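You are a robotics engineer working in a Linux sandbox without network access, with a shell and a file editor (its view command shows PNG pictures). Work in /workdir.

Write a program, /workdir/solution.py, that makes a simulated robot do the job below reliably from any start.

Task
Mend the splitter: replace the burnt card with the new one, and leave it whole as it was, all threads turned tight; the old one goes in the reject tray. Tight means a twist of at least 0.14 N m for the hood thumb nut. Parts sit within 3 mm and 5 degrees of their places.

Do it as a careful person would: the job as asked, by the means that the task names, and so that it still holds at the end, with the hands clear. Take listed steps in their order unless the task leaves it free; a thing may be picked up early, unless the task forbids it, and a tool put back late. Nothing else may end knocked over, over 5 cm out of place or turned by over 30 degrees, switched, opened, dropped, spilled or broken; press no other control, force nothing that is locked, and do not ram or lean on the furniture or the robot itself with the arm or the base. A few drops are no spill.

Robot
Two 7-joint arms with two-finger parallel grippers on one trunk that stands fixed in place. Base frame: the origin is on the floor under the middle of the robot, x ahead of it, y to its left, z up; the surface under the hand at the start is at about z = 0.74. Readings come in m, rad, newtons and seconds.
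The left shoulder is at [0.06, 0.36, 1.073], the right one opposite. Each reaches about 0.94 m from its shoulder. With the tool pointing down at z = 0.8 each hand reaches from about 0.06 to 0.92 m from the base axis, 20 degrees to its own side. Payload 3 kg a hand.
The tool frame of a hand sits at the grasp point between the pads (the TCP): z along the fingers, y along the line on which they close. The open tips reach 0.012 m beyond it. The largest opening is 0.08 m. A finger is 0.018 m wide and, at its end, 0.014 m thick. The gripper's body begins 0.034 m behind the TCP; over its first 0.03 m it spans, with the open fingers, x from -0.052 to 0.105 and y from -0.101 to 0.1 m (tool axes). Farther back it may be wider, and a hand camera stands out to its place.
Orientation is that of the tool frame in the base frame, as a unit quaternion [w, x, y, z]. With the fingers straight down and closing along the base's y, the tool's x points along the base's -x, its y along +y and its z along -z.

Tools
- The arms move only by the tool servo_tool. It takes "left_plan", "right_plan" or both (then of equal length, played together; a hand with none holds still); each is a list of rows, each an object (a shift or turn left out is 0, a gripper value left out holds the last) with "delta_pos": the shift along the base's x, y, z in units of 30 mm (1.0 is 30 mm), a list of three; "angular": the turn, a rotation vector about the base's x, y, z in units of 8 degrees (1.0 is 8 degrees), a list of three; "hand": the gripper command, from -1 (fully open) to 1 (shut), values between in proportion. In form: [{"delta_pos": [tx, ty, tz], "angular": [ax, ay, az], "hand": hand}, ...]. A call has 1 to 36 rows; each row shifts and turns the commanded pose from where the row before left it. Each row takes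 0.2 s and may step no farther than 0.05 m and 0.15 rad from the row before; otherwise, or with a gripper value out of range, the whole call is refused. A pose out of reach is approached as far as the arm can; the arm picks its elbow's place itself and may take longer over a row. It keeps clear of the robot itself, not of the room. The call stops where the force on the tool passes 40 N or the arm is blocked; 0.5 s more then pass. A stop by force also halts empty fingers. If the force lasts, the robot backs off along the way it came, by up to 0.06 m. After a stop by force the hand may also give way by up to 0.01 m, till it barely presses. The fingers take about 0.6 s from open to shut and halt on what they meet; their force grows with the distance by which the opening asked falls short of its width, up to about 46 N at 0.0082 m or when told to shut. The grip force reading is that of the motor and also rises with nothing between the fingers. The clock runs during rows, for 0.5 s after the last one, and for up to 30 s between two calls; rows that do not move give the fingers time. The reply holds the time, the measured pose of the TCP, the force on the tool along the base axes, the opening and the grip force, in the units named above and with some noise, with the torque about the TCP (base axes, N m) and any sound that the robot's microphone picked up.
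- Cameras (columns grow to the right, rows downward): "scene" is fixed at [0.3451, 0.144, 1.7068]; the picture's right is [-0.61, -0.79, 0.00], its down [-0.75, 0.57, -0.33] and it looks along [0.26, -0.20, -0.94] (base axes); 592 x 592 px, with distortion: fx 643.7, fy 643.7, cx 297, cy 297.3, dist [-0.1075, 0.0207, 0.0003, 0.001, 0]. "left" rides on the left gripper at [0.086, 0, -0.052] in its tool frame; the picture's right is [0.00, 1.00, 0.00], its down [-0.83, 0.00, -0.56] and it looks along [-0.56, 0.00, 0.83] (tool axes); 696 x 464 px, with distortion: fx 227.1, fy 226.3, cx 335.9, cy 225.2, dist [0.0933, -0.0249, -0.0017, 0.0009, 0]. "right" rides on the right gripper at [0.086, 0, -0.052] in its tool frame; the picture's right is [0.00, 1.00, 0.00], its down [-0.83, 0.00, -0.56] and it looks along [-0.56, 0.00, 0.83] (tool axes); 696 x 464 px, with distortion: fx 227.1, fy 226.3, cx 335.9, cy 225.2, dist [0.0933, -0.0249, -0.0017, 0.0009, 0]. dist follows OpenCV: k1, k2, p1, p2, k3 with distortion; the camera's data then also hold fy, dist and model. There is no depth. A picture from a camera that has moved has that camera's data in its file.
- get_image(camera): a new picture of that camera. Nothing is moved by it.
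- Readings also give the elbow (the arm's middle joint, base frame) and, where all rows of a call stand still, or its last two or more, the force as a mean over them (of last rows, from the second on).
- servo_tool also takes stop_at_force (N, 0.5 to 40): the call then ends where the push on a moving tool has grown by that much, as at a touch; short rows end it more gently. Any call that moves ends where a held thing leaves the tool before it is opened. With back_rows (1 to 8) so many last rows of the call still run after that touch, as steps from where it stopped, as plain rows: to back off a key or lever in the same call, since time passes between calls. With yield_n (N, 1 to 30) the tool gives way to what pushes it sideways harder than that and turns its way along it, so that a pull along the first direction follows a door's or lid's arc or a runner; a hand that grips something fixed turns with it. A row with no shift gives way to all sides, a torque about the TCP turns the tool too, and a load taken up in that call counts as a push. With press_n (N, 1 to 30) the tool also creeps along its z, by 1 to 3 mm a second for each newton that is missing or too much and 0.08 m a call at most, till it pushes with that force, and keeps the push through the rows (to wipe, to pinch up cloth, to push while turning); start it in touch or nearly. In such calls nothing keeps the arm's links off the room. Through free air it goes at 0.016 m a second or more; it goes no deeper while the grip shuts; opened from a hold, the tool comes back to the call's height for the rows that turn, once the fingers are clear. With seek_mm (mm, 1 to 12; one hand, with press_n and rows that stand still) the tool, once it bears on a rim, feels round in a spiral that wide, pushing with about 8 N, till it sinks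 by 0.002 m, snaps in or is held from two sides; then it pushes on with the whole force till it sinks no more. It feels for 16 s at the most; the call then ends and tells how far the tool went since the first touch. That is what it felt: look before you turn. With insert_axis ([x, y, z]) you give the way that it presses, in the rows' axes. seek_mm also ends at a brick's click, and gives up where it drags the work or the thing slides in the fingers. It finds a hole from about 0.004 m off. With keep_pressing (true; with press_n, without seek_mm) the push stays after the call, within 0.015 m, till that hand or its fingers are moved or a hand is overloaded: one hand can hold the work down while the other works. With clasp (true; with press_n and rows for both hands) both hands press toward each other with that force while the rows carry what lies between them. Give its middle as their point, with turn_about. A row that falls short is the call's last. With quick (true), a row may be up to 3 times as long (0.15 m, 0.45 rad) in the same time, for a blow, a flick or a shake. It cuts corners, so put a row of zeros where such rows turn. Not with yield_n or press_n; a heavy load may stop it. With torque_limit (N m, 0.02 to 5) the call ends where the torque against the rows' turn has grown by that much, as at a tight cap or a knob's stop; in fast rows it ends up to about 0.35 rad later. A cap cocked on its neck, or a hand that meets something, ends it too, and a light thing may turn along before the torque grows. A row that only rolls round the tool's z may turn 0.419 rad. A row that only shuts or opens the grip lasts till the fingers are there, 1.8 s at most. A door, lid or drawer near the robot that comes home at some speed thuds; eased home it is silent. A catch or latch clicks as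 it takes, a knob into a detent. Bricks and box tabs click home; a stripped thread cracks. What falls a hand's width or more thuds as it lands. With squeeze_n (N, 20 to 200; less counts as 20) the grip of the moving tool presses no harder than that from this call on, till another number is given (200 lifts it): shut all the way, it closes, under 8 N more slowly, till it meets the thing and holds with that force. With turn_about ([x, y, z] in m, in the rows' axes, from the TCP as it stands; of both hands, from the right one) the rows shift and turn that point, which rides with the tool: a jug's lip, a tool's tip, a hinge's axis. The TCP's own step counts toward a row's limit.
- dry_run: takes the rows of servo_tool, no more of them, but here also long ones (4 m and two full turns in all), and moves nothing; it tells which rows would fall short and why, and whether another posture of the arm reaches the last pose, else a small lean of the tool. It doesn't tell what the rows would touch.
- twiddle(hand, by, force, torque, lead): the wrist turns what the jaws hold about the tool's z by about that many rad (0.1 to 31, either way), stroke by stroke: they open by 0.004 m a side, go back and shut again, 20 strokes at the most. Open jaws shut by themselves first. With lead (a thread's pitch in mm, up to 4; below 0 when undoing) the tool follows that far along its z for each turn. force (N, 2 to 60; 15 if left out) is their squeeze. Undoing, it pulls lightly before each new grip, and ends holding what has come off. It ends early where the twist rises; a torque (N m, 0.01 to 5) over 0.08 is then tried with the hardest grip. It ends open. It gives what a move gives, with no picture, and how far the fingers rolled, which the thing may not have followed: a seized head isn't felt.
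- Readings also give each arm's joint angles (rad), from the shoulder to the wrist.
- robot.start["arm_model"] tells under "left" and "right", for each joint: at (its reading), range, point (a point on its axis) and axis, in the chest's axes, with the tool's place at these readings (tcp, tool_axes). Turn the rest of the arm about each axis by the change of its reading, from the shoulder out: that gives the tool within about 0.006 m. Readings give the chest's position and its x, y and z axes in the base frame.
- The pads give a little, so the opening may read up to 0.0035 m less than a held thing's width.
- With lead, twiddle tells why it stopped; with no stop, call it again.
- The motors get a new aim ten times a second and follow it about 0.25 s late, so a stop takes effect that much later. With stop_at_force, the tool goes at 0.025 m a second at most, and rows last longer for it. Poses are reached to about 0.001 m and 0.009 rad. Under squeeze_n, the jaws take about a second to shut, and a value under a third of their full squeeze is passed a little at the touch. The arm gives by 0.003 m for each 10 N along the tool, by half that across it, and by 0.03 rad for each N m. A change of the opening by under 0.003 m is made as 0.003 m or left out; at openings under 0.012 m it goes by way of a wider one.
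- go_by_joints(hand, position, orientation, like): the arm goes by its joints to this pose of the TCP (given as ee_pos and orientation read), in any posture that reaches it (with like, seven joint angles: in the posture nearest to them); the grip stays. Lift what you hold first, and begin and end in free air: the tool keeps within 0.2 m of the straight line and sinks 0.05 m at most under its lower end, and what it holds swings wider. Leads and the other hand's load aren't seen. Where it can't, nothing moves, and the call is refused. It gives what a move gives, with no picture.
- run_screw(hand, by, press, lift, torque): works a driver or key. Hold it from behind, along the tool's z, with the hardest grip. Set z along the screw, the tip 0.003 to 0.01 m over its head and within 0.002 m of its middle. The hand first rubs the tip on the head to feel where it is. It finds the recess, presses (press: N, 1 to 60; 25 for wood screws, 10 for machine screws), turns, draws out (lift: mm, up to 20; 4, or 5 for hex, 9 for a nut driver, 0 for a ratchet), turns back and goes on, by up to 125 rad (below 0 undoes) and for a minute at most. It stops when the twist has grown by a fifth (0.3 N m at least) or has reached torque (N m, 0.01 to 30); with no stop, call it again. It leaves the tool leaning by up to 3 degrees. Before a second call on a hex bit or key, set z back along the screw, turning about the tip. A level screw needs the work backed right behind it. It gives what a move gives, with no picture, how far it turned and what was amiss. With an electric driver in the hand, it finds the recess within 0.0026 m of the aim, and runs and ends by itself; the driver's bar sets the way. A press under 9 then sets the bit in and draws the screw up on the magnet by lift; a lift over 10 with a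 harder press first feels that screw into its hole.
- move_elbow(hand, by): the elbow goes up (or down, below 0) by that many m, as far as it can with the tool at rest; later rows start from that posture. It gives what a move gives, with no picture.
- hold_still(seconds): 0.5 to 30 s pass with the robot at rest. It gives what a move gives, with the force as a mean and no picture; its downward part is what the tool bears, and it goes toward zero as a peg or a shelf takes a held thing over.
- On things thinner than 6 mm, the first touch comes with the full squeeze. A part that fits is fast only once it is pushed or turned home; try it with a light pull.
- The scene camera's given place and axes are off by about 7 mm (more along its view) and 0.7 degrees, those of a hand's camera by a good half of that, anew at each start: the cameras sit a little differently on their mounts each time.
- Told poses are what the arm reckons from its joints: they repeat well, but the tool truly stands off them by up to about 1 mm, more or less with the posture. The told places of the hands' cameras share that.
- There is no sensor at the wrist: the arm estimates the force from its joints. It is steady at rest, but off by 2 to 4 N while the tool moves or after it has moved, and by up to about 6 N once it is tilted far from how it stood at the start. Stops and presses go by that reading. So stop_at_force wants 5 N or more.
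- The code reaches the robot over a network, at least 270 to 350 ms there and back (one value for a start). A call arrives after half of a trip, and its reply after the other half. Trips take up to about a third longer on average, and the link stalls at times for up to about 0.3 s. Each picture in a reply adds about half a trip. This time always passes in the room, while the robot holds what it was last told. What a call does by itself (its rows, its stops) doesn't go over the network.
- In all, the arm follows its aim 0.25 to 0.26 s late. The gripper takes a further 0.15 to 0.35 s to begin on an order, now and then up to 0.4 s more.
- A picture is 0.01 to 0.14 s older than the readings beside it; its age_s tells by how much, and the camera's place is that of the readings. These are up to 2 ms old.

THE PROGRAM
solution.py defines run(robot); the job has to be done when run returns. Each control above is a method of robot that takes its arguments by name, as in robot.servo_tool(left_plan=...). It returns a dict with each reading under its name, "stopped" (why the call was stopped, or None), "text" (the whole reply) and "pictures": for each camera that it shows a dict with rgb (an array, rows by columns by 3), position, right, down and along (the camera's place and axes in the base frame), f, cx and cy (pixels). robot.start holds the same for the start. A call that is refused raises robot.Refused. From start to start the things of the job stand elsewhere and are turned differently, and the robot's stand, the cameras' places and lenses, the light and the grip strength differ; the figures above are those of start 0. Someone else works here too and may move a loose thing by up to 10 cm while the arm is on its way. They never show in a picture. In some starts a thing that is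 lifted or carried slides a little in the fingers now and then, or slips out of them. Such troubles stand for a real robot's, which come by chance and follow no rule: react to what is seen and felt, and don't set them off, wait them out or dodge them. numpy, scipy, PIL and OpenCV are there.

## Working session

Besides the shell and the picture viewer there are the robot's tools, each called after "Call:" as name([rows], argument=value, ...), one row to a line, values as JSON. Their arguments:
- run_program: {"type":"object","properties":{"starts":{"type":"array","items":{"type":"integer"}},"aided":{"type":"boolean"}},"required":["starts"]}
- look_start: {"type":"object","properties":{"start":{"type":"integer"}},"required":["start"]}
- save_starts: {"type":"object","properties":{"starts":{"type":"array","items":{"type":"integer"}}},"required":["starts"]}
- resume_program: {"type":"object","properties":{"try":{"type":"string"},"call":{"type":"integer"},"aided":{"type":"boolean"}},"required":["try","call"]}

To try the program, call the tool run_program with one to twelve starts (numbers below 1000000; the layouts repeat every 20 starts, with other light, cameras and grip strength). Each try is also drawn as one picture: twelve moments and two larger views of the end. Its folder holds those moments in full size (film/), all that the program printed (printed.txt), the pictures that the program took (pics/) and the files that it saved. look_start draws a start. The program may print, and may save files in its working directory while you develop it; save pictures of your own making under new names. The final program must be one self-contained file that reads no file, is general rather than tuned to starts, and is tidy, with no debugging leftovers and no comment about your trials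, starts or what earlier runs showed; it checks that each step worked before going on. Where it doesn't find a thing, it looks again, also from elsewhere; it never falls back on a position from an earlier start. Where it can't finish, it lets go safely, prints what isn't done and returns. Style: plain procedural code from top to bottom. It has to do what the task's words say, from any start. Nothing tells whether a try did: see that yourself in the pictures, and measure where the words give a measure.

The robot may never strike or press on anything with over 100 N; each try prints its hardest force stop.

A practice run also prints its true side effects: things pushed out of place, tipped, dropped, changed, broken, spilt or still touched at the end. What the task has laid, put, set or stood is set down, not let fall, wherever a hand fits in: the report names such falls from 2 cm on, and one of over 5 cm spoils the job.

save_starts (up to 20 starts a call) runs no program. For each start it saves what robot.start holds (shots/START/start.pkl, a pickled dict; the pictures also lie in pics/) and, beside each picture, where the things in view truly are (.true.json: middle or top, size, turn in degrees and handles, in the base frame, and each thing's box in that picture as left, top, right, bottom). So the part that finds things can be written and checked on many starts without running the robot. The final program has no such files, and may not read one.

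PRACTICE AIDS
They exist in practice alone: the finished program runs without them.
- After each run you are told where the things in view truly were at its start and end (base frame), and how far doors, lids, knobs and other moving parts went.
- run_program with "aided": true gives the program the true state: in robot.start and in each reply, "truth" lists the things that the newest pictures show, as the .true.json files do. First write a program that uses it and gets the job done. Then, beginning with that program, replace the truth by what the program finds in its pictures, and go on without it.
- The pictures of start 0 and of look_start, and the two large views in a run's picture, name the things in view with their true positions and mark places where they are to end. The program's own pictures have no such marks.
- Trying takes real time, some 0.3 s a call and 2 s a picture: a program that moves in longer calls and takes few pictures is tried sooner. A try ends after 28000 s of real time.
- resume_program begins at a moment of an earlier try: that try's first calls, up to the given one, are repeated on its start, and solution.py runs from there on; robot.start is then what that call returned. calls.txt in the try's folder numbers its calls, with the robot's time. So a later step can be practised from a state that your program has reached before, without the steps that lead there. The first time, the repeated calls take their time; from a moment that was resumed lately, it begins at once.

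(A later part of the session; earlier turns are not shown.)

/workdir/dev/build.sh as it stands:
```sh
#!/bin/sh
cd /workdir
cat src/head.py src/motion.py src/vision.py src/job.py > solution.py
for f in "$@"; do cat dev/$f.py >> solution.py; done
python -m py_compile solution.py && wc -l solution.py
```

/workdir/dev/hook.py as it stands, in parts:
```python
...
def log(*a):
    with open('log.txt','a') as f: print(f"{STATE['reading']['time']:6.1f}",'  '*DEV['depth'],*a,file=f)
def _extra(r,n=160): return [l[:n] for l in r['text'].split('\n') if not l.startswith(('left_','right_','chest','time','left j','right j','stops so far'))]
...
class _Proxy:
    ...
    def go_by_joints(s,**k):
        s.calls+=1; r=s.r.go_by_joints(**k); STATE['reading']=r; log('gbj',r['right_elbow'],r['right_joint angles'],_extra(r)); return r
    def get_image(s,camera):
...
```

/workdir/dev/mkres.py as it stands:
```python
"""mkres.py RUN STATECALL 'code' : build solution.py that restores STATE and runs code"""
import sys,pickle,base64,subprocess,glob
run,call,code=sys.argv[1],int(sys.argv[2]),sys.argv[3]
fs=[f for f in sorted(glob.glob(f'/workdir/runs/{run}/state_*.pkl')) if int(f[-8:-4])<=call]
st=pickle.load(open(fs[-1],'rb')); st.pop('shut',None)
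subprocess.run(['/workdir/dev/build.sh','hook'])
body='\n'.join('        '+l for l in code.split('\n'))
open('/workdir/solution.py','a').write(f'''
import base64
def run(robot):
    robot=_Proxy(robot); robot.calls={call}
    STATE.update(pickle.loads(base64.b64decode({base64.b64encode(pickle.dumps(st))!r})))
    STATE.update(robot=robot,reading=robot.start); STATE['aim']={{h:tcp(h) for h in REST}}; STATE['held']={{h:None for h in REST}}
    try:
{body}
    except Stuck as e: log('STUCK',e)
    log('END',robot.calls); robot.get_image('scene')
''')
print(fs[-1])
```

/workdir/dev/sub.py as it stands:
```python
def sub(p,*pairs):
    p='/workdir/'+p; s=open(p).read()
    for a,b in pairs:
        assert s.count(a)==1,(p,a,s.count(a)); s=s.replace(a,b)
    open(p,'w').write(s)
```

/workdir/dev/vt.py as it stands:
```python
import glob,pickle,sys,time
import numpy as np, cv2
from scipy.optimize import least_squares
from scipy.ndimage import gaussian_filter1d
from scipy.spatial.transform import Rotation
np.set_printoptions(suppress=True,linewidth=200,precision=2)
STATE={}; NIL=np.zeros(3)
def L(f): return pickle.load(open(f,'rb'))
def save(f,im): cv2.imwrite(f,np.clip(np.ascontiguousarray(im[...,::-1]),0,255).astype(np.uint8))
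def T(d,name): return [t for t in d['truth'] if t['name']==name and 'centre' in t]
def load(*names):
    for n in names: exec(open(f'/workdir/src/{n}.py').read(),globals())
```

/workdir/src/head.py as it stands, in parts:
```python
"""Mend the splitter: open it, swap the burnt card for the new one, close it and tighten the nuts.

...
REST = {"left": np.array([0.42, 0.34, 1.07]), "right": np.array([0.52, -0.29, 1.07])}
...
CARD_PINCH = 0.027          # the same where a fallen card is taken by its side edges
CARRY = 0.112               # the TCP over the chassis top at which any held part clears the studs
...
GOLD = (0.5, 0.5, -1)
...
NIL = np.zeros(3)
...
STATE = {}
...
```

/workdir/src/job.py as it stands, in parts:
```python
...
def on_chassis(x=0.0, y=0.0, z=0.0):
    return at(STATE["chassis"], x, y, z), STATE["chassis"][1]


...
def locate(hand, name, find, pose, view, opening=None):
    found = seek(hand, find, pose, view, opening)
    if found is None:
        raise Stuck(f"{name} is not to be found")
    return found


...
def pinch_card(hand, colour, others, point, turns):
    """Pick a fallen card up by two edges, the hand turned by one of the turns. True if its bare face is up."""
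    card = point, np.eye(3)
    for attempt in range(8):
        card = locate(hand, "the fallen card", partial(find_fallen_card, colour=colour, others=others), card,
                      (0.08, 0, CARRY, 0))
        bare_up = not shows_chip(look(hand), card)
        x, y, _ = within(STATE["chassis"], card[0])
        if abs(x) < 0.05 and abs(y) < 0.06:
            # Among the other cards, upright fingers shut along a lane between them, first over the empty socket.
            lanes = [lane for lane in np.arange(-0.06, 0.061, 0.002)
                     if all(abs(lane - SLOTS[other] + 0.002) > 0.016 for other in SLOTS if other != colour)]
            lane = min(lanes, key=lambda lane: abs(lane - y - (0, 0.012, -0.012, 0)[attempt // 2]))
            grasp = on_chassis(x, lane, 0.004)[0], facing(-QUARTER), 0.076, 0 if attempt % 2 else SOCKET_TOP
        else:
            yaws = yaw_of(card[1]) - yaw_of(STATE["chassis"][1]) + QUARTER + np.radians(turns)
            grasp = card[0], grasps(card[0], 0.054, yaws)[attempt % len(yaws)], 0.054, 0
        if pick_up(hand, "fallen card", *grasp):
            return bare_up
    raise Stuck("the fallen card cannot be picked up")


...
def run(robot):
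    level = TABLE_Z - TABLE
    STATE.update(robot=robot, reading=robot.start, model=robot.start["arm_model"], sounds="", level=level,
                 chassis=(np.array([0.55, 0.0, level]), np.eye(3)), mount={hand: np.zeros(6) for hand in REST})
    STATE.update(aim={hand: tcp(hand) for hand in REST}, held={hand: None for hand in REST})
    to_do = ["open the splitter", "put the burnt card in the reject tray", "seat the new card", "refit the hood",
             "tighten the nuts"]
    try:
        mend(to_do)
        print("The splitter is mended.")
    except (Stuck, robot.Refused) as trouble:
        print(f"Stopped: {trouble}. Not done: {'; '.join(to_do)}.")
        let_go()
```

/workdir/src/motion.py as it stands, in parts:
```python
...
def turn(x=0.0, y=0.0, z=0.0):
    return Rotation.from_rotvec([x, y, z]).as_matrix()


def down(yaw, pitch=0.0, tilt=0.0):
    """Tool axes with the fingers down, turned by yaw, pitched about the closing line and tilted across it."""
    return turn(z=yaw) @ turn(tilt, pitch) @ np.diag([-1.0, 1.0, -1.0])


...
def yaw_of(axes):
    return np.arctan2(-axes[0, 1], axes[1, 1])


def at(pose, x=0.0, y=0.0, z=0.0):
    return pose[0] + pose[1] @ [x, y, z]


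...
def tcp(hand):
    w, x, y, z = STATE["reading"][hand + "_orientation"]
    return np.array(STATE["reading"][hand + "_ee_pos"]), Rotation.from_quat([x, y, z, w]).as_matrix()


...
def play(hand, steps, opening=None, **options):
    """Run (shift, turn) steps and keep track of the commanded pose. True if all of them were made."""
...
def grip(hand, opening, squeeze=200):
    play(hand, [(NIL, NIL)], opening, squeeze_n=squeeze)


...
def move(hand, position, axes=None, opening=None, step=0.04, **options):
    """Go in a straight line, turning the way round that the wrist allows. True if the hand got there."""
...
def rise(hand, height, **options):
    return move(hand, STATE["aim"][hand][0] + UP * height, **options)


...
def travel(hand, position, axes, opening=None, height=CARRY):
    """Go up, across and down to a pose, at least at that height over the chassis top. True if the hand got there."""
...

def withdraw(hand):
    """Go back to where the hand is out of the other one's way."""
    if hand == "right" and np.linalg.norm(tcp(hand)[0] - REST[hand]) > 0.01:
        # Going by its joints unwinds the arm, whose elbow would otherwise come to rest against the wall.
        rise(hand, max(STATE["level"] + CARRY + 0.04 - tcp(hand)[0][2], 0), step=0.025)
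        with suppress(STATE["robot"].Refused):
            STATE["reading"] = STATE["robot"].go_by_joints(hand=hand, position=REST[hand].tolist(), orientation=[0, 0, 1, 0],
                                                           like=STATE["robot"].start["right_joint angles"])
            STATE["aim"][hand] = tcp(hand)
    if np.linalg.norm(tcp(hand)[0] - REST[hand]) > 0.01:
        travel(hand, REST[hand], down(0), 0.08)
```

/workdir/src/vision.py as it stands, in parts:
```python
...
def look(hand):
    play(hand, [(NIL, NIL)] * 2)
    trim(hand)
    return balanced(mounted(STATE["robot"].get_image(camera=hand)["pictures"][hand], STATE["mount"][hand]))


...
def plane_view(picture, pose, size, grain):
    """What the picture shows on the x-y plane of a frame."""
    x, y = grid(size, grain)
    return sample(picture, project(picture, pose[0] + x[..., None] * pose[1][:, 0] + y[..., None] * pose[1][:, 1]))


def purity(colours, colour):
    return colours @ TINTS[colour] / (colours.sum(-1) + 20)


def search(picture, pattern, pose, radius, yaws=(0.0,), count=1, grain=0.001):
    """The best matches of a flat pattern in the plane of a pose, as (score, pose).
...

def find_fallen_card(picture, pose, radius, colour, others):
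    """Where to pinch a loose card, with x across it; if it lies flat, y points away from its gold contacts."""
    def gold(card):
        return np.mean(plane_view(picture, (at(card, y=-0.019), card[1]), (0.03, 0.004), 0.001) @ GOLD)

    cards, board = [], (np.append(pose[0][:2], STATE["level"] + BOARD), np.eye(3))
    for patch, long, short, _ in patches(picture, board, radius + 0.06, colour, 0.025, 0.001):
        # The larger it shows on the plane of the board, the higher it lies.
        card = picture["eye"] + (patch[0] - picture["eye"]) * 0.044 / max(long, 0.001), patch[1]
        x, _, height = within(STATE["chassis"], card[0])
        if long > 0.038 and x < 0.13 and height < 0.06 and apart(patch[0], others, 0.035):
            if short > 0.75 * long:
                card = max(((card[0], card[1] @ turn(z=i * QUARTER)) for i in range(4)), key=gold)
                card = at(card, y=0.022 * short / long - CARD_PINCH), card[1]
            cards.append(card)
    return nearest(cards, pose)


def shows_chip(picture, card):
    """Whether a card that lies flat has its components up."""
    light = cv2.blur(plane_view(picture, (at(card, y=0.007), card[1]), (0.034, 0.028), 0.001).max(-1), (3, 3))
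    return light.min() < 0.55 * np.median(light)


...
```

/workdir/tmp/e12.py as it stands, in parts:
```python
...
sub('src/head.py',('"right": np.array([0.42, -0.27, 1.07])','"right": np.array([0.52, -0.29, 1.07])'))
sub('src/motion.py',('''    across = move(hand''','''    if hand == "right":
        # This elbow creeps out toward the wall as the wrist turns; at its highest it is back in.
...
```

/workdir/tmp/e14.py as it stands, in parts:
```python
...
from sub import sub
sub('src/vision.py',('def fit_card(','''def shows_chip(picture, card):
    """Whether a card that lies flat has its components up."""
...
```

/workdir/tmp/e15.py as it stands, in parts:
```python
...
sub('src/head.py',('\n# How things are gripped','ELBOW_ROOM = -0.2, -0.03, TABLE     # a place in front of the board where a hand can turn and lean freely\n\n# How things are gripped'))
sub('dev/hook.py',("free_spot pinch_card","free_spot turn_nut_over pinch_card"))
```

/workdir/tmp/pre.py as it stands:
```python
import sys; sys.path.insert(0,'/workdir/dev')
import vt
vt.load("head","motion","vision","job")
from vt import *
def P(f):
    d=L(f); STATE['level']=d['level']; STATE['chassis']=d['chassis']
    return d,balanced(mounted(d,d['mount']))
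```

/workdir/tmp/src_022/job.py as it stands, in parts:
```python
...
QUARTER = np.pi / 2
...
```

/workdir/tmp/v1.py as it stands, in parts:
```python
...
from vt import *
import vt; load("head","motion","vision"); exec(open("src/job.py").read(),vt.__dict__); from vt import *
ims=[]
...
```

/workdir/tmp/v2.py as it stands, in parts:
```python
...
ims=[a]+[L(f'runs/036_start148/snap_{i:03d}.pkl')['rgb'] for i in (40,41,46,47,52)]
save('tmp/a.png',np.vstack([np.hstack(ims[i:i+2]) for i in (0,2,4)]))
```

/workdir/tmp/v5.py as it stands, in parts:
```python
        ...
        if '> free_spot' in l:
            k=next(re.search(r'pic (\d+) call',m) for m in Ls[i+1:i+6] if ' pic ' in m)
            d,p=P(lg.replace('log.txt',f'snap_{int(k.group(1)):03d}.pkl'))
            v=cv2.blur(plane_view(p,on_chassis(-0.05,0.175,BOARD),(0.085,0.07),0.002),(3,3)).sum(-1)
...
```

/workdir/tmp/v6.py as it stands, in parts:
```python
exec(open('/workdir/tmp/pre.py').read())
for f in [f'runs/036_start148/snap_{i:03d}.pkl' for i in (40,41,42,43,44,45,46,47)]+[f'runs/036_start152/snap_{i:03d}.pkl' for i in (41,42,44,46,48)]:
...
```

```bash
cd /workdir && cat > tmp/v7.py <<'E'
exec(open('/workdir/tmp/pre.py').read())
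import re
cases=[]
for lg in sorted(glob.glob('runs/0[2-4]*_start*/log.txt')):
    Ls=open(lg).read().split('\n')
    for i,l in enumerate(Ls):
        if '> pinch_card left' in l:
            k=next((re.search(r'pic (\d+) call',m) for m in Ls[i+1:i+6] if ' pic ' in m),None)
            if k: cases.append(lg.replace('log.txt',f'snap_{int(k.group(1)):03d}.pkl'))
pickle.dump(cases,open('tmp/flatcases.pkl','wb'))
ims=[]
for f in cases:
    d,p=P(f); t=[t for t in d['truth'] if t['name'] in('card','burnt card') and 'centre' in t and t['centre'][2]<0.75]
    if not t: print(f,'none'); continue
    c=np.array(t[0]['centre'])
    card=find_fallen_card(p,(c,np.eye(3)),0.02,'green',[])
    print(f[5:],c,t[0]['yaw'],t[0]['tilt'],card and (card[0],round(np.degrees(yaw_of(card[1])))))
    v=plane_view(p,(c,np.eye(3)),(0.08,0.08),0.0004)
    g=np.clip(v@np.array(GOLD)*2+60,0,255); m=(purity(v,'green')>0.025)&(v.argmax(-1)==1)
    ims.append(np.vstack([v,np.dstack([g]*3),np.dstack([m*255]*3)]))
save('tmp/a.png',np.hstack(ims[-8:]))
E
python tmp/v7.py
```

```text
026_start102/snap_011.pkl [ 0.43 -0.05  0.74] 21.0 92 (array([ 0.43, -0.05,  0.75]), -171)
026_start102/snap_022.pkl [ 0.42 -0.02  0.74] -91.0 90 (array([ 0.43, -0.03,  0.75]), 0)
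027_start102/snap_016.pkl [0.42 0.06 0.74] 172.0 90 (array([0.42, 0.06, 0.75]), 81)
029_start102/snap_004.pkl [0.42 0.04 0.74] 15.0 92 None
031_start102/snap_017.pkl [0.43 0.05 0.74] 14.0 92 (array([0.43, 0.05, 0.76]), -177)
032_start102/snap_008.pkl [0.44 0.05 0.74] 9.0 92 (array([0.44, 0.06, 0.75]), 177)
036_start152/snap_048.pkl [0.52 0.03 0.74] 34.0 92 (array([0.52, 0.04, 0.75]), -157)
038_start148/snap_006.pkl [0.41 0.08 0.74] 14.0 92 (array([0.41, 0.09, 0.76]), -177)
041_start148/snap_004.pkl [0.41 0.08 0.74] -80.0 92 (array([0.42, 0.08, 0.75]), 90)
042_start148/snap_004.pkl [0.41 0.08 0.74] -81.0 92 (array([0.41, 0.07, 0.75]), 0)
```

View /workdir/tmp/a.png

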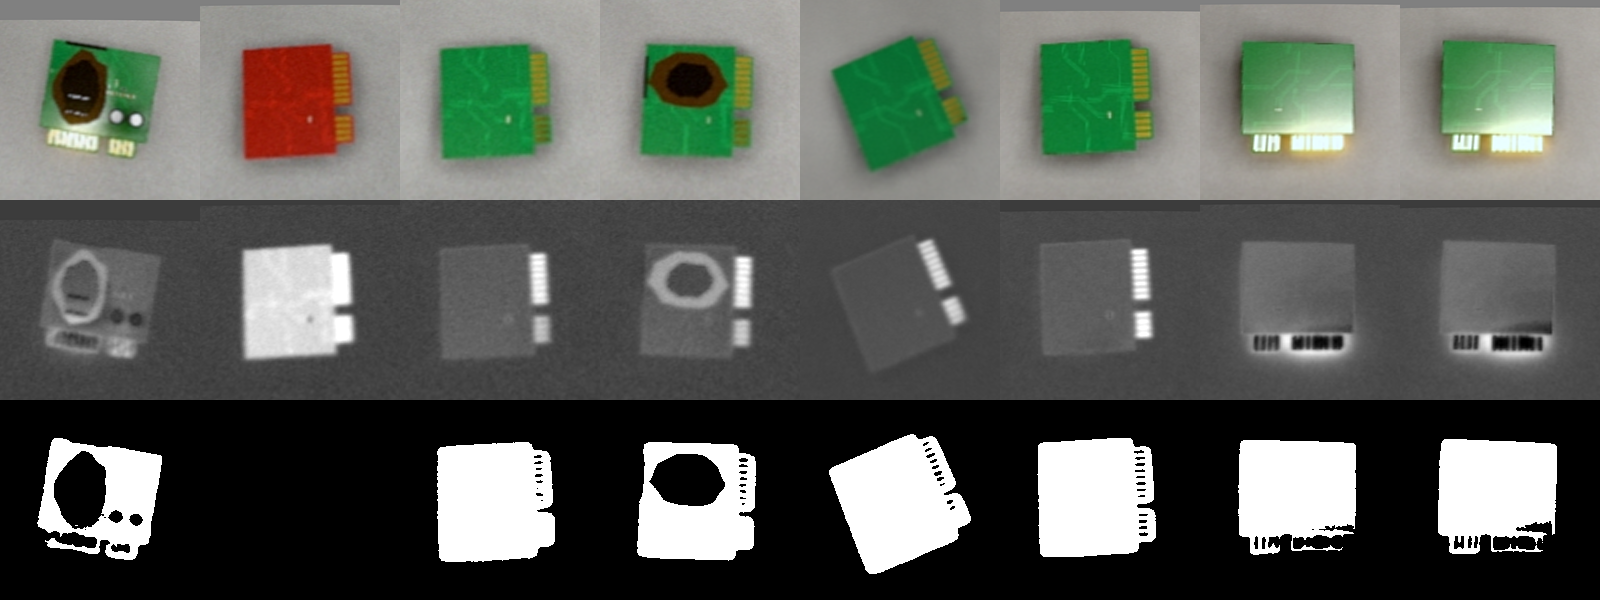

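```bash
cd /workdir && python - <<'E'
import sys; sys.path.insert(0,'dev')
from sub import sub
sub('src/vision.py',('''def find_fallen_card(picture, pose, radius, colour, others):
    """Where to pinch a loose card, with x across it; if it lies flat, y points away from its gold contacts."""
    def gold(card):
        return np.mean(plane_view(picture, (at(card, y=-0.019), card[1]), (0.03, 0.004), 0.001) @ GOLD)

''','''def gold(picture, card, y):
    """How golden a strip across a flat card shows."""
    return np.mean(plane_view(picture, (at(card, y=y), card[1]), (0.03, 0.004), 0.001) @ GOLD)


def find_fallen_card(picture, pose, radius, colour, others):
    """Where to pinch a loose card, with x across it; if it lies flat, y points away from its gold contacts."""
'''),('''                card = max(((card[0], card[1] @ turn(z=i * QUARTER)) for i in range(4)), key=gold)
''','''                card = max(((card[0], card[1] @ turn(z=i * QUARTER)) for i in range(4)),
                           key=lambda turned: gold(picture, turned, -0.019))
'''),('''def shows_chip(''','''def shows_contacts(picture, card):
    """Whether the contacts of a card that lies flat stand out; glare turns them white."""
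    return gold(picture, card, CARD_PINCH - 0.041) > gold(picture, card, CARD_PINCH - 0.005) + 30


def shows_chip('''))
sub('src/job.py',('''        card = locate(hand, "the fallen card", partial(find_fallen_card, colour=colour, others=others), card,
                      (0.08, 0, CARRY, 0))
        bare_up = not shows_chip(look(hand), card)
''','''        for aside in (0, 0.05, -0.05):
            card = locate(hand, "the fallen card", partial(find_fallen_card, colour=colour, others=others), card,
                          (0.08, aside, CARRY, 0))
            picture = look(hand)
            if len(turns) > 1 or shows_contacts(picture, card):
                break
'''),("            return bare_up\n","            return not shows_chip(picture, card)\n"))
E
cat > tmp/v8.py <<'E'
exec(open('/workdir/tmp/pre.py').read())
for f in L('tmp/flatcases.pkl'):
    d,p=P(f); t=[t for t in d['truth'] if t['name'] in('card','burnt card') and 'centre' in t and t['centre'][2]<0.75]
    c=np.array(t[0]['centre'])
    card=find_fallen_card(p,(c,np.eye(3)),0.02,'green',[])
    if card: print(f[5:],round(gold(p,card,CARD_PINCH-0.041)),round(gold(p,card,CARD_PINCH-0.005)),shows_contacts(p,card),shows_chip(p,card))
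E
python tmp/v8.py; for r in 01[5-9] 02[0-3] 036; do grep -H SLIPPED runs/${r}_start*/log.txt 2>/dev/null | sed 's/F=\[.*Mz=[^ ]*//; s/runs.//; s/.log.txt//; s/  */ /g' | cut -c1-150; done; ls -d runs/01[5-9]_* runs/02[0-3]_* runs/036_* | wc -l
```

```text
026_start102/snap_011.pkl 51 17 True False
026_start102/snap_022.pkl 18 12 False True
027_start102/snap_016.pkl 31 27 False True
031_start102/snap_017.pkl 50 17 True False
032_start102/snap_008.pkl 48 27 False True
036_start152/snap_048.pkl 49 11 True False
038_start148/snap_006.pkl 62 17 True False
041_start148/snap_004.pkl 36 23 False False
042_start148/snap_004.pkl 26 14 False False
021_start1: 368.3 SLIPPED l p=[685.6 361. 906.6]r[ 0.3 -0.5 -90.3] w=0.0458 g=0.0 ['heard: thud', 'stopped in row 7 (left hand): the held thing left t
021_start27: 544.5 SLIPPED l p=[605.3 289.4 789. ]r[ 0.1 -0. -90.1] w=0.0 g=31.6 [] call 290
022_start111: 547.9 SLIPPED l p=[553.5 291.5 790.1]r[ 0.1 -0.1 -90. ] w=0.0 g=40.8 [] call 290
023_start122: 548.1 SLIPPED l p=[552. 286.4 799.8]r[ 0. 0. -89.8] w=0.0 g=30.1 [] call 298
023_start123: 557.3 SLIPPED l p=[551.9 287.8 800.6]r[ -0.1 0.1 -89.8] w=0.0 g=32.1 [] call 298
023_start126: 559.2 SLIPPED l p=[602.7 288.1 800.3]r[ 0.4 0.3 -90. ] w=0.0 g=34.3 [] call 297
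023_start126: 578.8 SLIPPED l p=[602.4 287.6 799.8]r[ -0.3 0.1 -90.2] w=0.0 g=34.5 [] call 310
036_start121: 731.4 SLIPPED l p=[616.2 333.5 769.4]r[ -0. -0. -90.3] w=0.0 g=34.5 [] call 387
036_start148: 499.7 SLIPPED r p=[614.4 121.1 907.7]r[ 0.5 -2.3 0.1] w=0.0 g=32.5 ['stopped in row 3 (right hand): the held thing left the tool; the co
036_start149: 756.2 SLIPPED l p=[563.7 335.9 885.7]r[ -0.4 -0.1 -90.2] w=0.0 g=29.3 ['stopped in row 5 (left hand): the held thing left the tool; the 
036_start152: 214.0 SLIPPED l p=[681.5 251.1 920.8]r[ 0. 0.2 -69.9] w=0.0 g=35.5 ['heard: thud', 'stopped in row 10 (left hand): the held thing left t
036_start152: 514.1 SLIPPED r p=[707.8 30.1 907.5]r[ 0.1 0. 15.2] w=0.0 g=35.7 ['stopped in row 4 (right hand): the held thing left the tool; the comm
036_start152: 598.2 SLIPPED r p=[707.9 -65.4 782.1]r[ 17.8 -10. 119.9] w=0.0 g=25.7 [] call 335
036_start152: 632.5 SLIPPED r p=[711.1 -65.8 783.1]r[ 17.3 28.2 -61.7] w=0.0 g=20.8 [] call 354
62
```

```bash
cd /workdir && sed -i 's/CARD_PINCH - 0.005) + 30/CARD_PINCH - 0.005) + 22/' src/vision.py && python dev/mkres.py 036_start148 277 "$(cat tmp/res148.txt)"
```

```text
1280 solution.py
/workdir/runs/036_start148/state_0268.pkl
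```

Call:
resume_program(try="036_start148", call=277, aided=true)

```text
start 148: the program ran to its end; ended at 679 s after 97 calls; force stops 0; side effects: none; picture: runs/043_start148/film.png
truly, at the start (base frame, m): card hood middle [0.615, 0.12, 0.821], turned -90.0 degrees; card middle [0.58, -0.043, 0.777], turned -90.0 degrees; hood thumb nut middle [0.615, 0.176, 0.852], turned -90.0 degrees; hood thumb nut middle [0.615, 0.064, 0.852], turned -90.0 degrees; reject tray top [0.655, -0.135, 0.755], turned -90.0 degrees; reject tray middle [0.655, -0.135, 0.762], turned -90.0 degrees; splitter chassis middle [0.613, 0.12, 0.802], turned -90.0 degrees; repair board middle [0.625, 0.12, 0.751], turned -90.0 degrees; splitter leaflet middle [0.863, 0.182, 0.873], turned -94.0 degrees
truly, at the end (base frame, m): card hood middle [0.633, 0.356, 0.777], turned -90.0 degrees; card middle [0.615, 0.147, 0.819], turned -90.0 degrees; card middle [0.614, 0.117, 0.819], turned -90.0 degrees; card middle [0.614, 0.087, 0.819], turned -90.0 degrees; hood thumb nut middle [0.564, 0.284, 0.756], turned 103.0 degrees; hood thumb nut middle [0.563, 0.326, 0.756], turned 110.0 degrees; burnt card middle [0.663, -0.135, 0.759], turned -179.0 degrees; reject tray top [0.655, -0.135, 0.755], turned -90.0 degrees; splitter chassis middle [0.613, 0.12, 0.802], turned -90.0 degrees; repair board middle [0.625, 0.12, 0.751], turned -90.0 degrees; splitter leaflet middle [0.863, 0.182, 0.873], turned -94.0 degrees; reject tray middle [0.655, -0.135, 0.762], turned -90.0 degrees
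```

```bash
cd /workdir && grep -v -e '= grip' -e '= lower' runs/043_start148/log.txt | sed 's/F=\[.*Mz=[^ ]*//' | cut -c1-150 | awk '/> pinch_card left/{n=1} n' | head -50; grep -n -E '> (park_hood|pick_hood|free_spot|refit_hood|lower_hood)|< pick_hood' runs/036_start150/log.txt | cut -c1-160
```

```text
 577.2      > pinch_card left green [[ 656.6 -134.3  762.8]] [414.   91.4 740.8] [0] call 314
 580.9        pic 4 call 317 left [0.1459, 0.259, 1.3712] card[415, 90, 742]y-80t92
 580.9        = seek left -> [413.   83.4 751.8]r[ 0.  0. -0.] 
 582.5        pic 5 call 319 left [0.1459, 0.259, 1.3712]
 585.4        pic 6 call 322 left [0.144, 0.28, 1.3778]
 585.4        = seek left -> [419.9  91.4 756.3]r[ 0.  0. 90.] 
 587.0        pic 7 call 324 left [0.144, 0.28, 1.3778]
 590.1        pic 8 call 327 left [0.148, 0.226, 1.3571]
 590.1        = seek left -> [419.4  89.  747.1]r[ 0.  0. 90.] 
 591.8        pic 9 call 329 left [0.148, 0.226, 1.3571]
 591.8        > pick_up left fallen card [419.4  89.  747.1] . 0.0540 0 call 329
 608.8          = touch left 0.0350 -> True l p=[419.7  89.1 752.3]r[   0.2    0.2 -180. ]  w=0.0538 g=0.2
 613.4          = held_fast left -> False l p=[419.1  88.6 757.8]r[   0.2    0.2 -180. ]  w=0.0424 g=20.5
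 614.8        < pick_up -> True l p=[419.7  88.5 777.8]r[   0.2    0.2 -180. ]  w=0.0424 g=19.8
 614.8      < pinch_card -> True l p=[419.7  88.5 777.8]r[   0.2    0.2 -180. ]  w=0.0424 g=19.8
 614.8      > hand_over True call 340
 648.7        EV l p=[441.1 278.9 995.4]r[-30.6 -44.8 -13. ]  w=0.08 g=0.1 {} ["left hand out of reach, approached as far as the arm can: row 10 (row 
 648.7      < hand_over -> None l p=[441.1 278.9 995.4]r[-30.6 -44.8 -13. ]  w=0.08 g=0.1
 648.7    < recover_card -> None r p=[498.2 151.9 970.6]r[ 0.  -0.1 26.8]  w=0.0008 g=42.2
 648.7    > push_card green [0. 0. 0.] call 355
 652.6      pic 10 call 359 right [0.2929, -0.2069, 1.2429] card[614, 117, 888]y-70t0(in r [ 0.9 -3.  19.9])
 652.6      = seek right -> [614.4 120.7 795.8]r[-0.   0.  -0.2] 
 654.6      > aim_card green call 360
 657.2        EV l p=[557.2 296.9 955.9]r[-21.9 -34.3 -54.6]  w=0.08 g=0.1 {} ['left hand out of reach, approached as far as the arm can: row 8 (row 8
 658.4        pic 11 call 363 left [0.233, 0.5064, 1.309] card[613, 118, 888]y-90t0(in r [ 1.4 -3.1 19.8])
 658.4        = fit_card green 0.0150 -> 0.86:[613.1 121.  909.8]r[ 0.2  0.6 -0.2] 
 658.4        = fit_card red 0.0080 -> 0.94:[613.6 150.7 839.7]r[ 0.   0.2 -0.2] 
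 658.4      < aim_card -> [614.9 120.7 838.8]r[-0.  -0.5 -0.2] r p=[614.5 121.  907.8]r[ 0.2  0.1 -0.2]  w=0.0008 g=42.0
 666.2      = touch right 0.0130 -> False r p=[615.2 120.4 839.1]r[ 0.  -0.2 -0.3]  w=0.0008 g=41.9
 669.5      EV r p=[615.5 120.5 838.2]r[ 0.  -0.5 -0.3]  w=0.0008 g=42.1 {'press_n': 30} ['heard: snap']
 673.7    < push_card -> True r p=[615.5 120.8 846.7]r[ 0.  -0.6 -0.3]  w=0.0139 g=0.1
 673.7  < seat_card -> None r p=[615.5 120.8 846.7]r[ 0.  -0.6 -0.3]  w=0.0139 g=0.1
 678.1  gbj [0.0629, -0.3551, 1.4] [0.094, -0.246, 0.054, 2.346, 0.017, 1.04, 0.138] []
 678.1  (-0.3319, 628.4)
 678.1  END 373
 678.1  pic 12 call 374 scene  card[615, 147, 819]y-90t0 card[614, 117, 819]y-90t0
58: 209.1    > free_spot -0.0500 0.1700 . call 112
81: 329.1    > free_spot -0.0500 0.1700 . call 168
88: 347.5  > free_spot 0.0200 0.2400 . call 178
91: 353.7  > park_hood [634.8 354.1 751.4] call 182
92: 353.7    > pick_hood [614.3 119.2 847.4]r[-0.  -0.  -0.1] call 182
98: 369.3    < pick_hood -> None l p=[614.  118.6 907.6]r[ -0.1  -0.  -90.6] F=[0.1, -1.4, -1.3] Mz=0.05 w=0.0559 g=43.1
155: 507.4  > refit_hood [634.8 354.1 803.4]r[-0.  -0.  -0.1] call 280
158: 512.4    > pick_hood [634.8 354.1 803.4]r[-0.  -0.  -0.1] call 283
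164: 529.7    < pick_hood -> None l p=[634.6 354.3 907.6]r[  0.1   0.3 -90.1] F=[1.2, -0.4, -0.7] Mz=-0.12 w=0.0559 g=42.8
165: 529.7    > lower_hood [0. 0. 0.] call 292
```

```bash
cd /workdir && for s in 147 149 150 151 154 155; do awk '/< aim_card/{n=1} n' runs/036_start$s/log.txt | awk '/< push_card/{print;exit} {print}' | grep -v lower | sed 's/r\[[^]]*\]//g; s/  */ /g' | cut -c1-150; done
```

```text
 507.7 < aim_card -> [664.7 119.1 840.7] r p=[666.3 119.4 906.5] F=[0.0, -1.3, -1.9] Mz=0.09 w=0.0006 g=41.7
 518.6 = touch right 0.0130 -> True r p=[664.6 119.5 842.2] F=[0.4, -0.7, -0.2] Mz=0.22 w=0.0006 g=42.0
 521.9 EV r p=[664.5 120.2 840.9] F=[-10.9, -9.2, 29.2] Mz=0.24 w=0.0006 g=42.4 {'press_n': 30} ['heard: snap']
 524.0 = grip right 0.0140 -> None r p=[664.6 120. 840.7] F=[0.8, -1.1, -0.3] Mz=0.24 w=0.0136 g=0.0
 526.0 < push_card -> True r p=[664.9 118.9 848.3] F=[-1.2, 0.1, -1.6] Mz=0.1 w=0.0136 g=0.1
 496.1 < aim_card -> [614.3 121.1 845.1] r p=[615.5 120.8 907.7] F=[-0.4, -0.1, 1.3] Mz=-0.07 w=0.0006 g=39.8
 504.1 = touch right 0.0130 -> False r p=[614.3 120.8 845.6] F=[-0.4, 0.5, 3.7] Mz=-0.13 w=0.0006 g=39.7
 507.3 EV r p=[614.3 121.8 844.5] F=[-12.5, -8.1, 29.2] Mz=-0.12 w=0.0006 g=39.7 {'press_n': 30} ['heard: snap']
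 509.5 = grip right 0.0140 -> None r p=[614.5 120.4 844.6] F=[0.2, 1.6, -0.1] Mz=-0.08 w=0.0136 g=0.0
 511.6 < push_card -> True r p=[614.7 121.5 852.6] F=[0.6, 0.1, 1.2] Mz=-0.11 w=0.0136 g=0.0
 484.9 < aim_card -> [612.9 120.1 839.1] r p=[614.4 120.3 907.7] F=[1.6, 1.1, -1.2] Mz=0.02 w=0.0008 g=43.3
 494.4 = touch right 0.0130 -> True r p=[613. 119.8 840. ] F=[0.9, -1.6, 0.7] Mz=0.09 w=0.0008 g=42.5
 497.6 EV r p=[613.1 120.5 838.7] F=[-9.7, -11.5, 28.1] Mz=0.09 w=0.0008 g=42.8 {'press_n': 30} ['heard: snap']
 499.6 = grip right 0.0140 -> None r p=[613. 119.6 838.9] F=[1.1, -1.0, 0.0] Mz=0.1 w=0.0139 g=0.0
 501.7 < push_card -> True r p=[613. 119.9 847.9] F=[1.3, -0.4, -0.7] Mz=-0.02 w=0.0139 g=0.0
 494.5 < aim_card -> [615.7 119.4 838.3] r p=[616.3 120.3 907.1] F=[-0.2, -0.2, 0.4] Mz=0.05 w=0.0009 g=39.9
 502.5 = touch right 0.0130 -> False r p=[615.8 119.9 839.1] F=[-0.1, -0.4, 6.4] Mz=0.11 w=0.0009 g=40.2
 505.7 EV r p=[615.8 120.4 837.9] F=[-8.5, -7.5, 30.3] Mz=0.21 w=0.0009 g=39.9 {'press_n': 30} ['heard: snap']
 508.0 = grip right 0.0140 -> None r p=[615.8 120.2 837.9] F=[0.9, -0.7, 1.5] Mz=0.26 w=0.0138 g=0.1
 510.1 < push_card -> True r p=[615.6 119. 847.3] F=[1.0, 0.0, -0.6] Mz=0.07 w=0.0138 g=0.1
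 506.3 < aim_card -> [664.1 69.4 846.9] r p=[665.4 69.5 907.8] F=[-1.2, -0.5, -0.6] Mz=-0.05 w=0.0009 g=40.9
 514.6 = touch right 0.0130 -> False r p=[663.8 69.6 844.8] F=[0.2, -1.8, -0.1] Mz=0.18 w=0.0009 g=40.8
 517.9 EV r p=[664.1 69.9 838.7] F=[-11.9, -7.4, 29.4] Mz=0.15 w=0.0009 g=40.6 {'press_n': 30} ['heard: snap']
 520.2 = grip right 0.0140 -> None r p=[664.4 69.6 838.6] F=[-0.1, -0.4, -0.9] Mz=0.1 w=0.0139 g=0.1
 522.3 < push_card -> True r p=[663.8 69.3 846. ] F=[-1.4, -2.2, -1.6] Mz=-0.16 w=0.0139 g=0.0
 506.1 < aim_card -> [615.1 118.6 845.8] r p=[617. 119. 907.4] F=[-0.5, 0.3, -1.6] Mz=-0.07 w=0.0008 g=50.7
 514.1 = touch right 0.0130 -> False r p=[615.2 118.6 844.8] F=[-1.2, 0.2, -0.1] Mz=0.1 w=0.0008 g=51.3
 515.6 FULL ['heard: snap', 'stopped in row 4 (right hand): the force on the tool passed its limit at 40 N (the readings are from after the stop); the
 515.6 EV r p=[615. 119.4 837.8] F=[-2.6, -0.4, 0.5] Mz=-0.08 w=0.0008 g=50.8 {'press_n': 30} ['heard: snap', 'stopped in row 4 (right hand): the forc
 517.1 = grip right 0.0140 -> None r p=[615. 119.4 837.8] F=[-2.3, 0.3, -0.9] Mz=-0.07 w=0.0138 g=0.0
 519.3 < push_card -> True r p=[615.7 119.6 862.6] F=[-1.9, 0.8, -0.4] Mz=-0.09 w=0.0138 g=0.1
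```

```bash
cd /workdir && python - <<'E'
import re
s=open('src/motion.py').read()
i=s.index('def withdraw(hand):')
s=s[:i]+'''def withdraw(hand):
    """Go back to where the hand is out of the other one's way."""
    if np.linalg.norm(tcp(hand)[0] - REST[hand]) < 0.01 or (hand == "left" and travel(hand, REST[hand], down(0), 0.08)):
        return
    # Going by its joints unwinds the arm; on a straight way the right elbow can end up against the wall.
    robot = STATE["robot"]
    rise(hand, max(STATE["level"] + CARRY + 0.04 - tcp(hand)[0][2], 0), step=0.025)
    try:
        STATE["reading"] = robot.go_by_joints(hand=hand, position=REST[hand].tolist(), orientation=[0, 0, 1, 0],
                                              like=STATE["posture"][hand])
        STATE["aim"][hand] = tcp(hand)
    except robot.Refused:
        travel(hand, REST[hand], down(0))


'''
open('src/motion.py','w').write(s)
import sys; sys.path.insert(0,'dev')
from sub import sub
sub('src/job.py',('''    STATE.update(aim={hand: tcp(hand) for hand in REST}, held={hand: None for hand in REST})
''','''    STATE.update(aim={hand: tcp(hand) for hand in REST}, held={hand: None for hand in REST},
                 posture={hand: robot.start[hand + "_joint angles"] for hand in REST})
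'''))
sub('dev/mkres.py',("st.pop('shut',None)","st.pop('shut',None); st.setdefault('posture',{'left':[0.089,-0.08,0.028,2.105,0.002,1.117,0.115],'right':[0.157,-0.379,0.127,2.381,0.052,1.138,0.255]})"))
sub('dev/hook.py',("log('gbj',r['right_elbow'],r['right_joint angles'],_extra(r))","log('gbj',k['hand'],r['right_elbow'],_extra(r))"))
E
sed -n '/^18[6-9] /,/^196 /p' runs/036_start150/calls.txt | head -12
cat > dev/drophood.sh <<'E'
#!/bin/sh
# drophood.sh y code
python dev/mkres.py 036_start150 191 "STATE['held']['left']='hood'
move('left', on_chassis(0.02*$1/0.24,$1,CARRY)[0])
grip('left',0.08); STATE['lost at']=tcp('left')[0]; play('left',[(NIL,NIL)]*3)
$2"
E
chmod +x dev/drophood.sh; dev/drophood.sh 0.02 "look_at('left',STATE['chassis'][0],(0,0.1,0.2,-QUARTER)); look_at('left',STATE['chassis'][0],(0.05,0.05,0.2,0))"
```

```text
186 360.2 s servo_tool
187 361.4 s servo_tool
188 362.6 s servo_tool
189 365.0 s servo_tool
190 366.9 s servo_tool
191 369.3 s servo_tool
192 371.3 s servo_tool
193 373.1 s servo_tool
194 376.4 s servo_tool
195 377.8 s servo_tool
196 379.2 s servo_tool
1283 solution.py
/workdir/runs/036_start150/state_0185.pkl
```

Call:
resume_program(try="036_start150", call=191, aided=true)

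```text
start 150: the program ran to its end; ended at 382 s after 10 calls; force stops 0; side effects: none; picture: runs/044_start150/film.png
truly, at the start (base frame, m): card hood middle [0.615, 0.12, 0.821], turned -90.0 degrees; card middle [0.58, -0.043, 0.777], turned -90.0 degrees; hood thumb nut middle [0.615, 0.176, 0.852], turned -90.0 degrees; hood thumb nut middle [0.615, 0.064, 0.852], turned -90.0 degrees; reject tray top [0.655, -0.135, 0.755], turned -90.0 degrees; reject tray middle [0.655, -0.135, 0.762], turned -90.0 degrees; splitter chassis middle [0.613, 0.12, 0.802], turned -90.0 degrees; repair board middle [0.625, 0.12, 0.751], turned -90.0 degrees; splitter leaflet middle [0.847, 0.111, 0.873], turned -89.0 degrees
truly, at the end (base frame, m): card hood middle [0.616, 0.144, 0.827], turned -91.0 degrees; card middle [0.58, -0.043, 0.777], turned -90.0 degrees; hood thumb nut middle [0.565, 0.284, 0.756], turned 103.0 degrees; hood thumb nut middle [0.565, 0.323, 0.756], turned 111.0 degrees; reject tray top [0.655, -0.136, 0.755], turned -90.0 degrees; splitter chassis middle [0.613, 0.12, 0.802], turned -90.0 degrees; splitter leaflet middle [0.847, 0.111, 0.873], turned -89.0 degrees; repair board middle [0.625, 0.119, 0.751], turned -90.0 degrees; reject tray middle [0.655, -0.136, 0.762], turned -90.0 degrees
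```

```bash
cd /workdir && dev/drophood.sh 0.05 "look_at('left',STATE['chassis'][0],(0,0.1,0.2,-QUARTER)); look_at('left',STATE['chassis'][0],(0.05,0.05,0.2,0))"
```

```text
1283 solution.py
/workdir/runs/036_start150/state_0185.pkl
```

Call:
resume_program(try="036_start150", call=191, aided=true)

```text
start 150: the program ran to its end; ended at 382 s after 10 calls; force stops 0; side effects: none; picture: runs/045_start150/film.png
truly, at the start (base frame, m): card hood middle [0.615, 0.12, 0.821], turned -90.0 degrees; card middle [0.58, -0.043, 0.777], turned -90.0 degrees; hood thumb nut middle [0.615, 0.176, 0.852], turned -90.0 degrees; hood thumb nut middle [0.615, 0.064, 0.852], turned -90.0 degrees; reject tray top [0.655, -0.135, 0.755], turned -90.0 degrees; reject tray middle [0.655, -0.135, 0.762], turned -90.0 degrees; splitter chassis middle [0.613, 0.12, 0.802], turned -90.0 degrees; repair board middle [0.625, 0.12, 0.751], turned -90.0 degrees; splitter leaflet middle [0.847, 0.111, 0.873], turned -89.0 degrees
truly, at the end (base frame, m): card hood middle [0.615, 0.17, 0.828], turned -95.0 degrees; card middle [0.58, -0.043, 0.777], turned -90.0 degrees; card middle [0.615, 0.087, 0.819], turned -90.0 degrees; hood thumb nut middle [0.565, 0.284, 0.756], turned 103.0 degrees; hood thumb nut middle [0.565, 0.323, 0.756], turned 111.0 degrees; reject tray top [0.655, -0.136, 0.755], turned -90.0 degrees; splitter chassis middle [0.613, 0.12, 0.802], turned -90.0 degrees; splitter leaflet middle [0.847, 0.111, 0.873], turned -89.0 degrees; repair board middle [0.625, 0.119, 0.751], turned -90.0 degrees; reject tray middle [0.655, -0.136, 0.762], turned -90.0 degrees
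```

```bash
cd /workdir && dev/drophood.sh 0.09 "look_at('left',STATE['chassis'][0],(0,0.1,0.2,-QUARTER)); look_at('left',STATE['chassis'][0],(0.05,0.05,0.2,0))"
```

```text
1283 solution.py
/workdir/runs/036_start150/state_0185.pkl
```

Call:
resume_program(try="036_start150", call=191, aided=true)

```text
start 150: the program ran to its end; ended at 382 s after 10 calls; force stops 0; side effects: none; picture: runs/046_start150/film.png
truly, at the start (base frame, m): card hood middle [0.615, 0.12, 0.821], turned -90.0 degrees; card middle [0.58, -0.043, 0.777], turned -90.0 degrees; hood thumb nut middle [0.615, 0.176, 0.852], turned -90.0 degrees; hood thumb nut middle [0.615, 0.064, 0.852], turned -90.0 degrees; reject tray top [0.655, -0.135, 0.755], turned -90.0 degrees; reject tray middle [0.655, -0.135, 0.762], turned -90.0 degrees; splitter chassis middle [0.613, 0.12, 0.802], turned -90.0 degrees; repair board middle [0.625, 0.12, 0.751], turned -90.0 degrees; splitter leaflet middle [0.847, 0.111, 0.873], turned -89.0 degrees
truly, at the end (base frame, m): card hood middle [0.706, 0.358, 0.777], turned 40.0 degrees; card middle [0.615, 0.147, 0.819], turned -90.0 degrees; card middle [0.58, -0.043, 0.777], turned -90.0 degrees; card middle [0.615, 0.087, 0.819], turned -90.0 degrees; hood thumb nut middle [0.565, 0.284, 0.756], turned 103.0 degrees; hood thumb nut middle [0.565, 0.323, 0.756], turned 111.0 degrees; burnt card middle [0.615, 0.117, 0.819], turned -90.0 degrees; reject tray top [0.655, -0.136, 0.755], turned -90.0 degrees; splitter chassis middle [0.613, 0.12, 0.802], turned -90.0 degrees; splitter leaflet middle [0.847, 0.111, 0.873], turned -89.0 degrees; repair board middle [0.625, 0.119, 0.751], turned -90.0 degrees; reject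 tray middle [0.655, -0.136, 0.762], turned -90.0 degrees
```

```bash
cd /workdir && dev/drophood.sh 0.14 "look_at('left',STATE['chassis'][0],(0,0.1,0.2,-QUARTER)); look_at('left',STATE['chassis'][0],(0.05,0.05,0.2,0))"
```

```text
1283 solution.py
/workdir/runs/036_start150/state_0185.pkl
```

Call:
resume_program(try="036_start150", call=191, aided=true)

```text
start 150: the program ran to its end; ended at 382 s after 10 calls; force stops 0; side effects: none; picture: runs/047_start150/film.png
truly, at the start (base frame, m): card hood middle [0.615, 0.12, 0.821], turned -90.0 degrees; card middle [0.58, -0.043, 0.777], turned -90.0 degrees; hood thumb nut middle [0.615, 0.176, 0.852], turned -90.0 degrees; hood thumb nut middle [0.615, 0.064, 0.852], turned -90.0 degrees; reject tray top [0.655, -0.135, 0.755], turned -90.0 degrees; reject tray middle [0.655, -0.135, 0.762], turned -90.0 degrees; splitter chassis middle [0.613, 0.12, 0.802], turned -90.0 degrees; repair board middle [0.625, 0.12, 0.751], turned -90.0 degrees; splitter leaflet middle [0.847, 0.111, 0.873], turned -89.0 degrees
truly, at the end (base frame, m): card hood middle [0.627, 0.261, 0.801], turned -90.0 degrees; card middle [0.615, 0.147, 0.819], turned -90.0 degrees; card middle [0.58, -0.043, 0.777], turned -90.0 degrees; card middle [0.615, 0.087, 0.819], turned -90.0 degrees; hood thumb nut middle [0.565, 0.284, 0.756], turned 103.0 degrees; hood thumb nut middle [0.565, 0.323, 0.756], turned 111.0 degrees; burnt card middle [0.615, 0.117, 0.819], turned -90.0 degrees; reject tray top [0.655, -0.136, 0.755], turned -90.0 degrees; splitter chassis middle [0.613, 0.12, 0.802], turned -90.0 degrees; splitter leaflet middle [0.847, 0.111, 0.873], turned -89.0 degrees; repair board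 middle [0.625, 0.119, 0.751], turned -90.0 degrees; reject tray middle [0.655, -0.136, 0.762], turned -90.0 degrees
```

```bash
cd /workdir && for r in 044 045 046 047; do grep -o 'hood\[[^]]*\]y[-0-9]*t[0-9]*' runs/${r}_start150/log.txt | tail -1; done; python - <<'E'
exec(open('/workdir/tmp/pre.py').read())
save('tmp/a.png',np.vstack([np.hstack([L(f'runs/{r}_start150/snap_00{i}.pkl')['rgb'][:330] for i in (1,2)]) for r in ('044','045','046','047')]))
E
```

```text
hood[616, 144, 827]y-91t5
hood[615, 170, 828]y-95t7
hood[706, 358, 777]y40t180
hood[627, 261, 801]y-90t23
```

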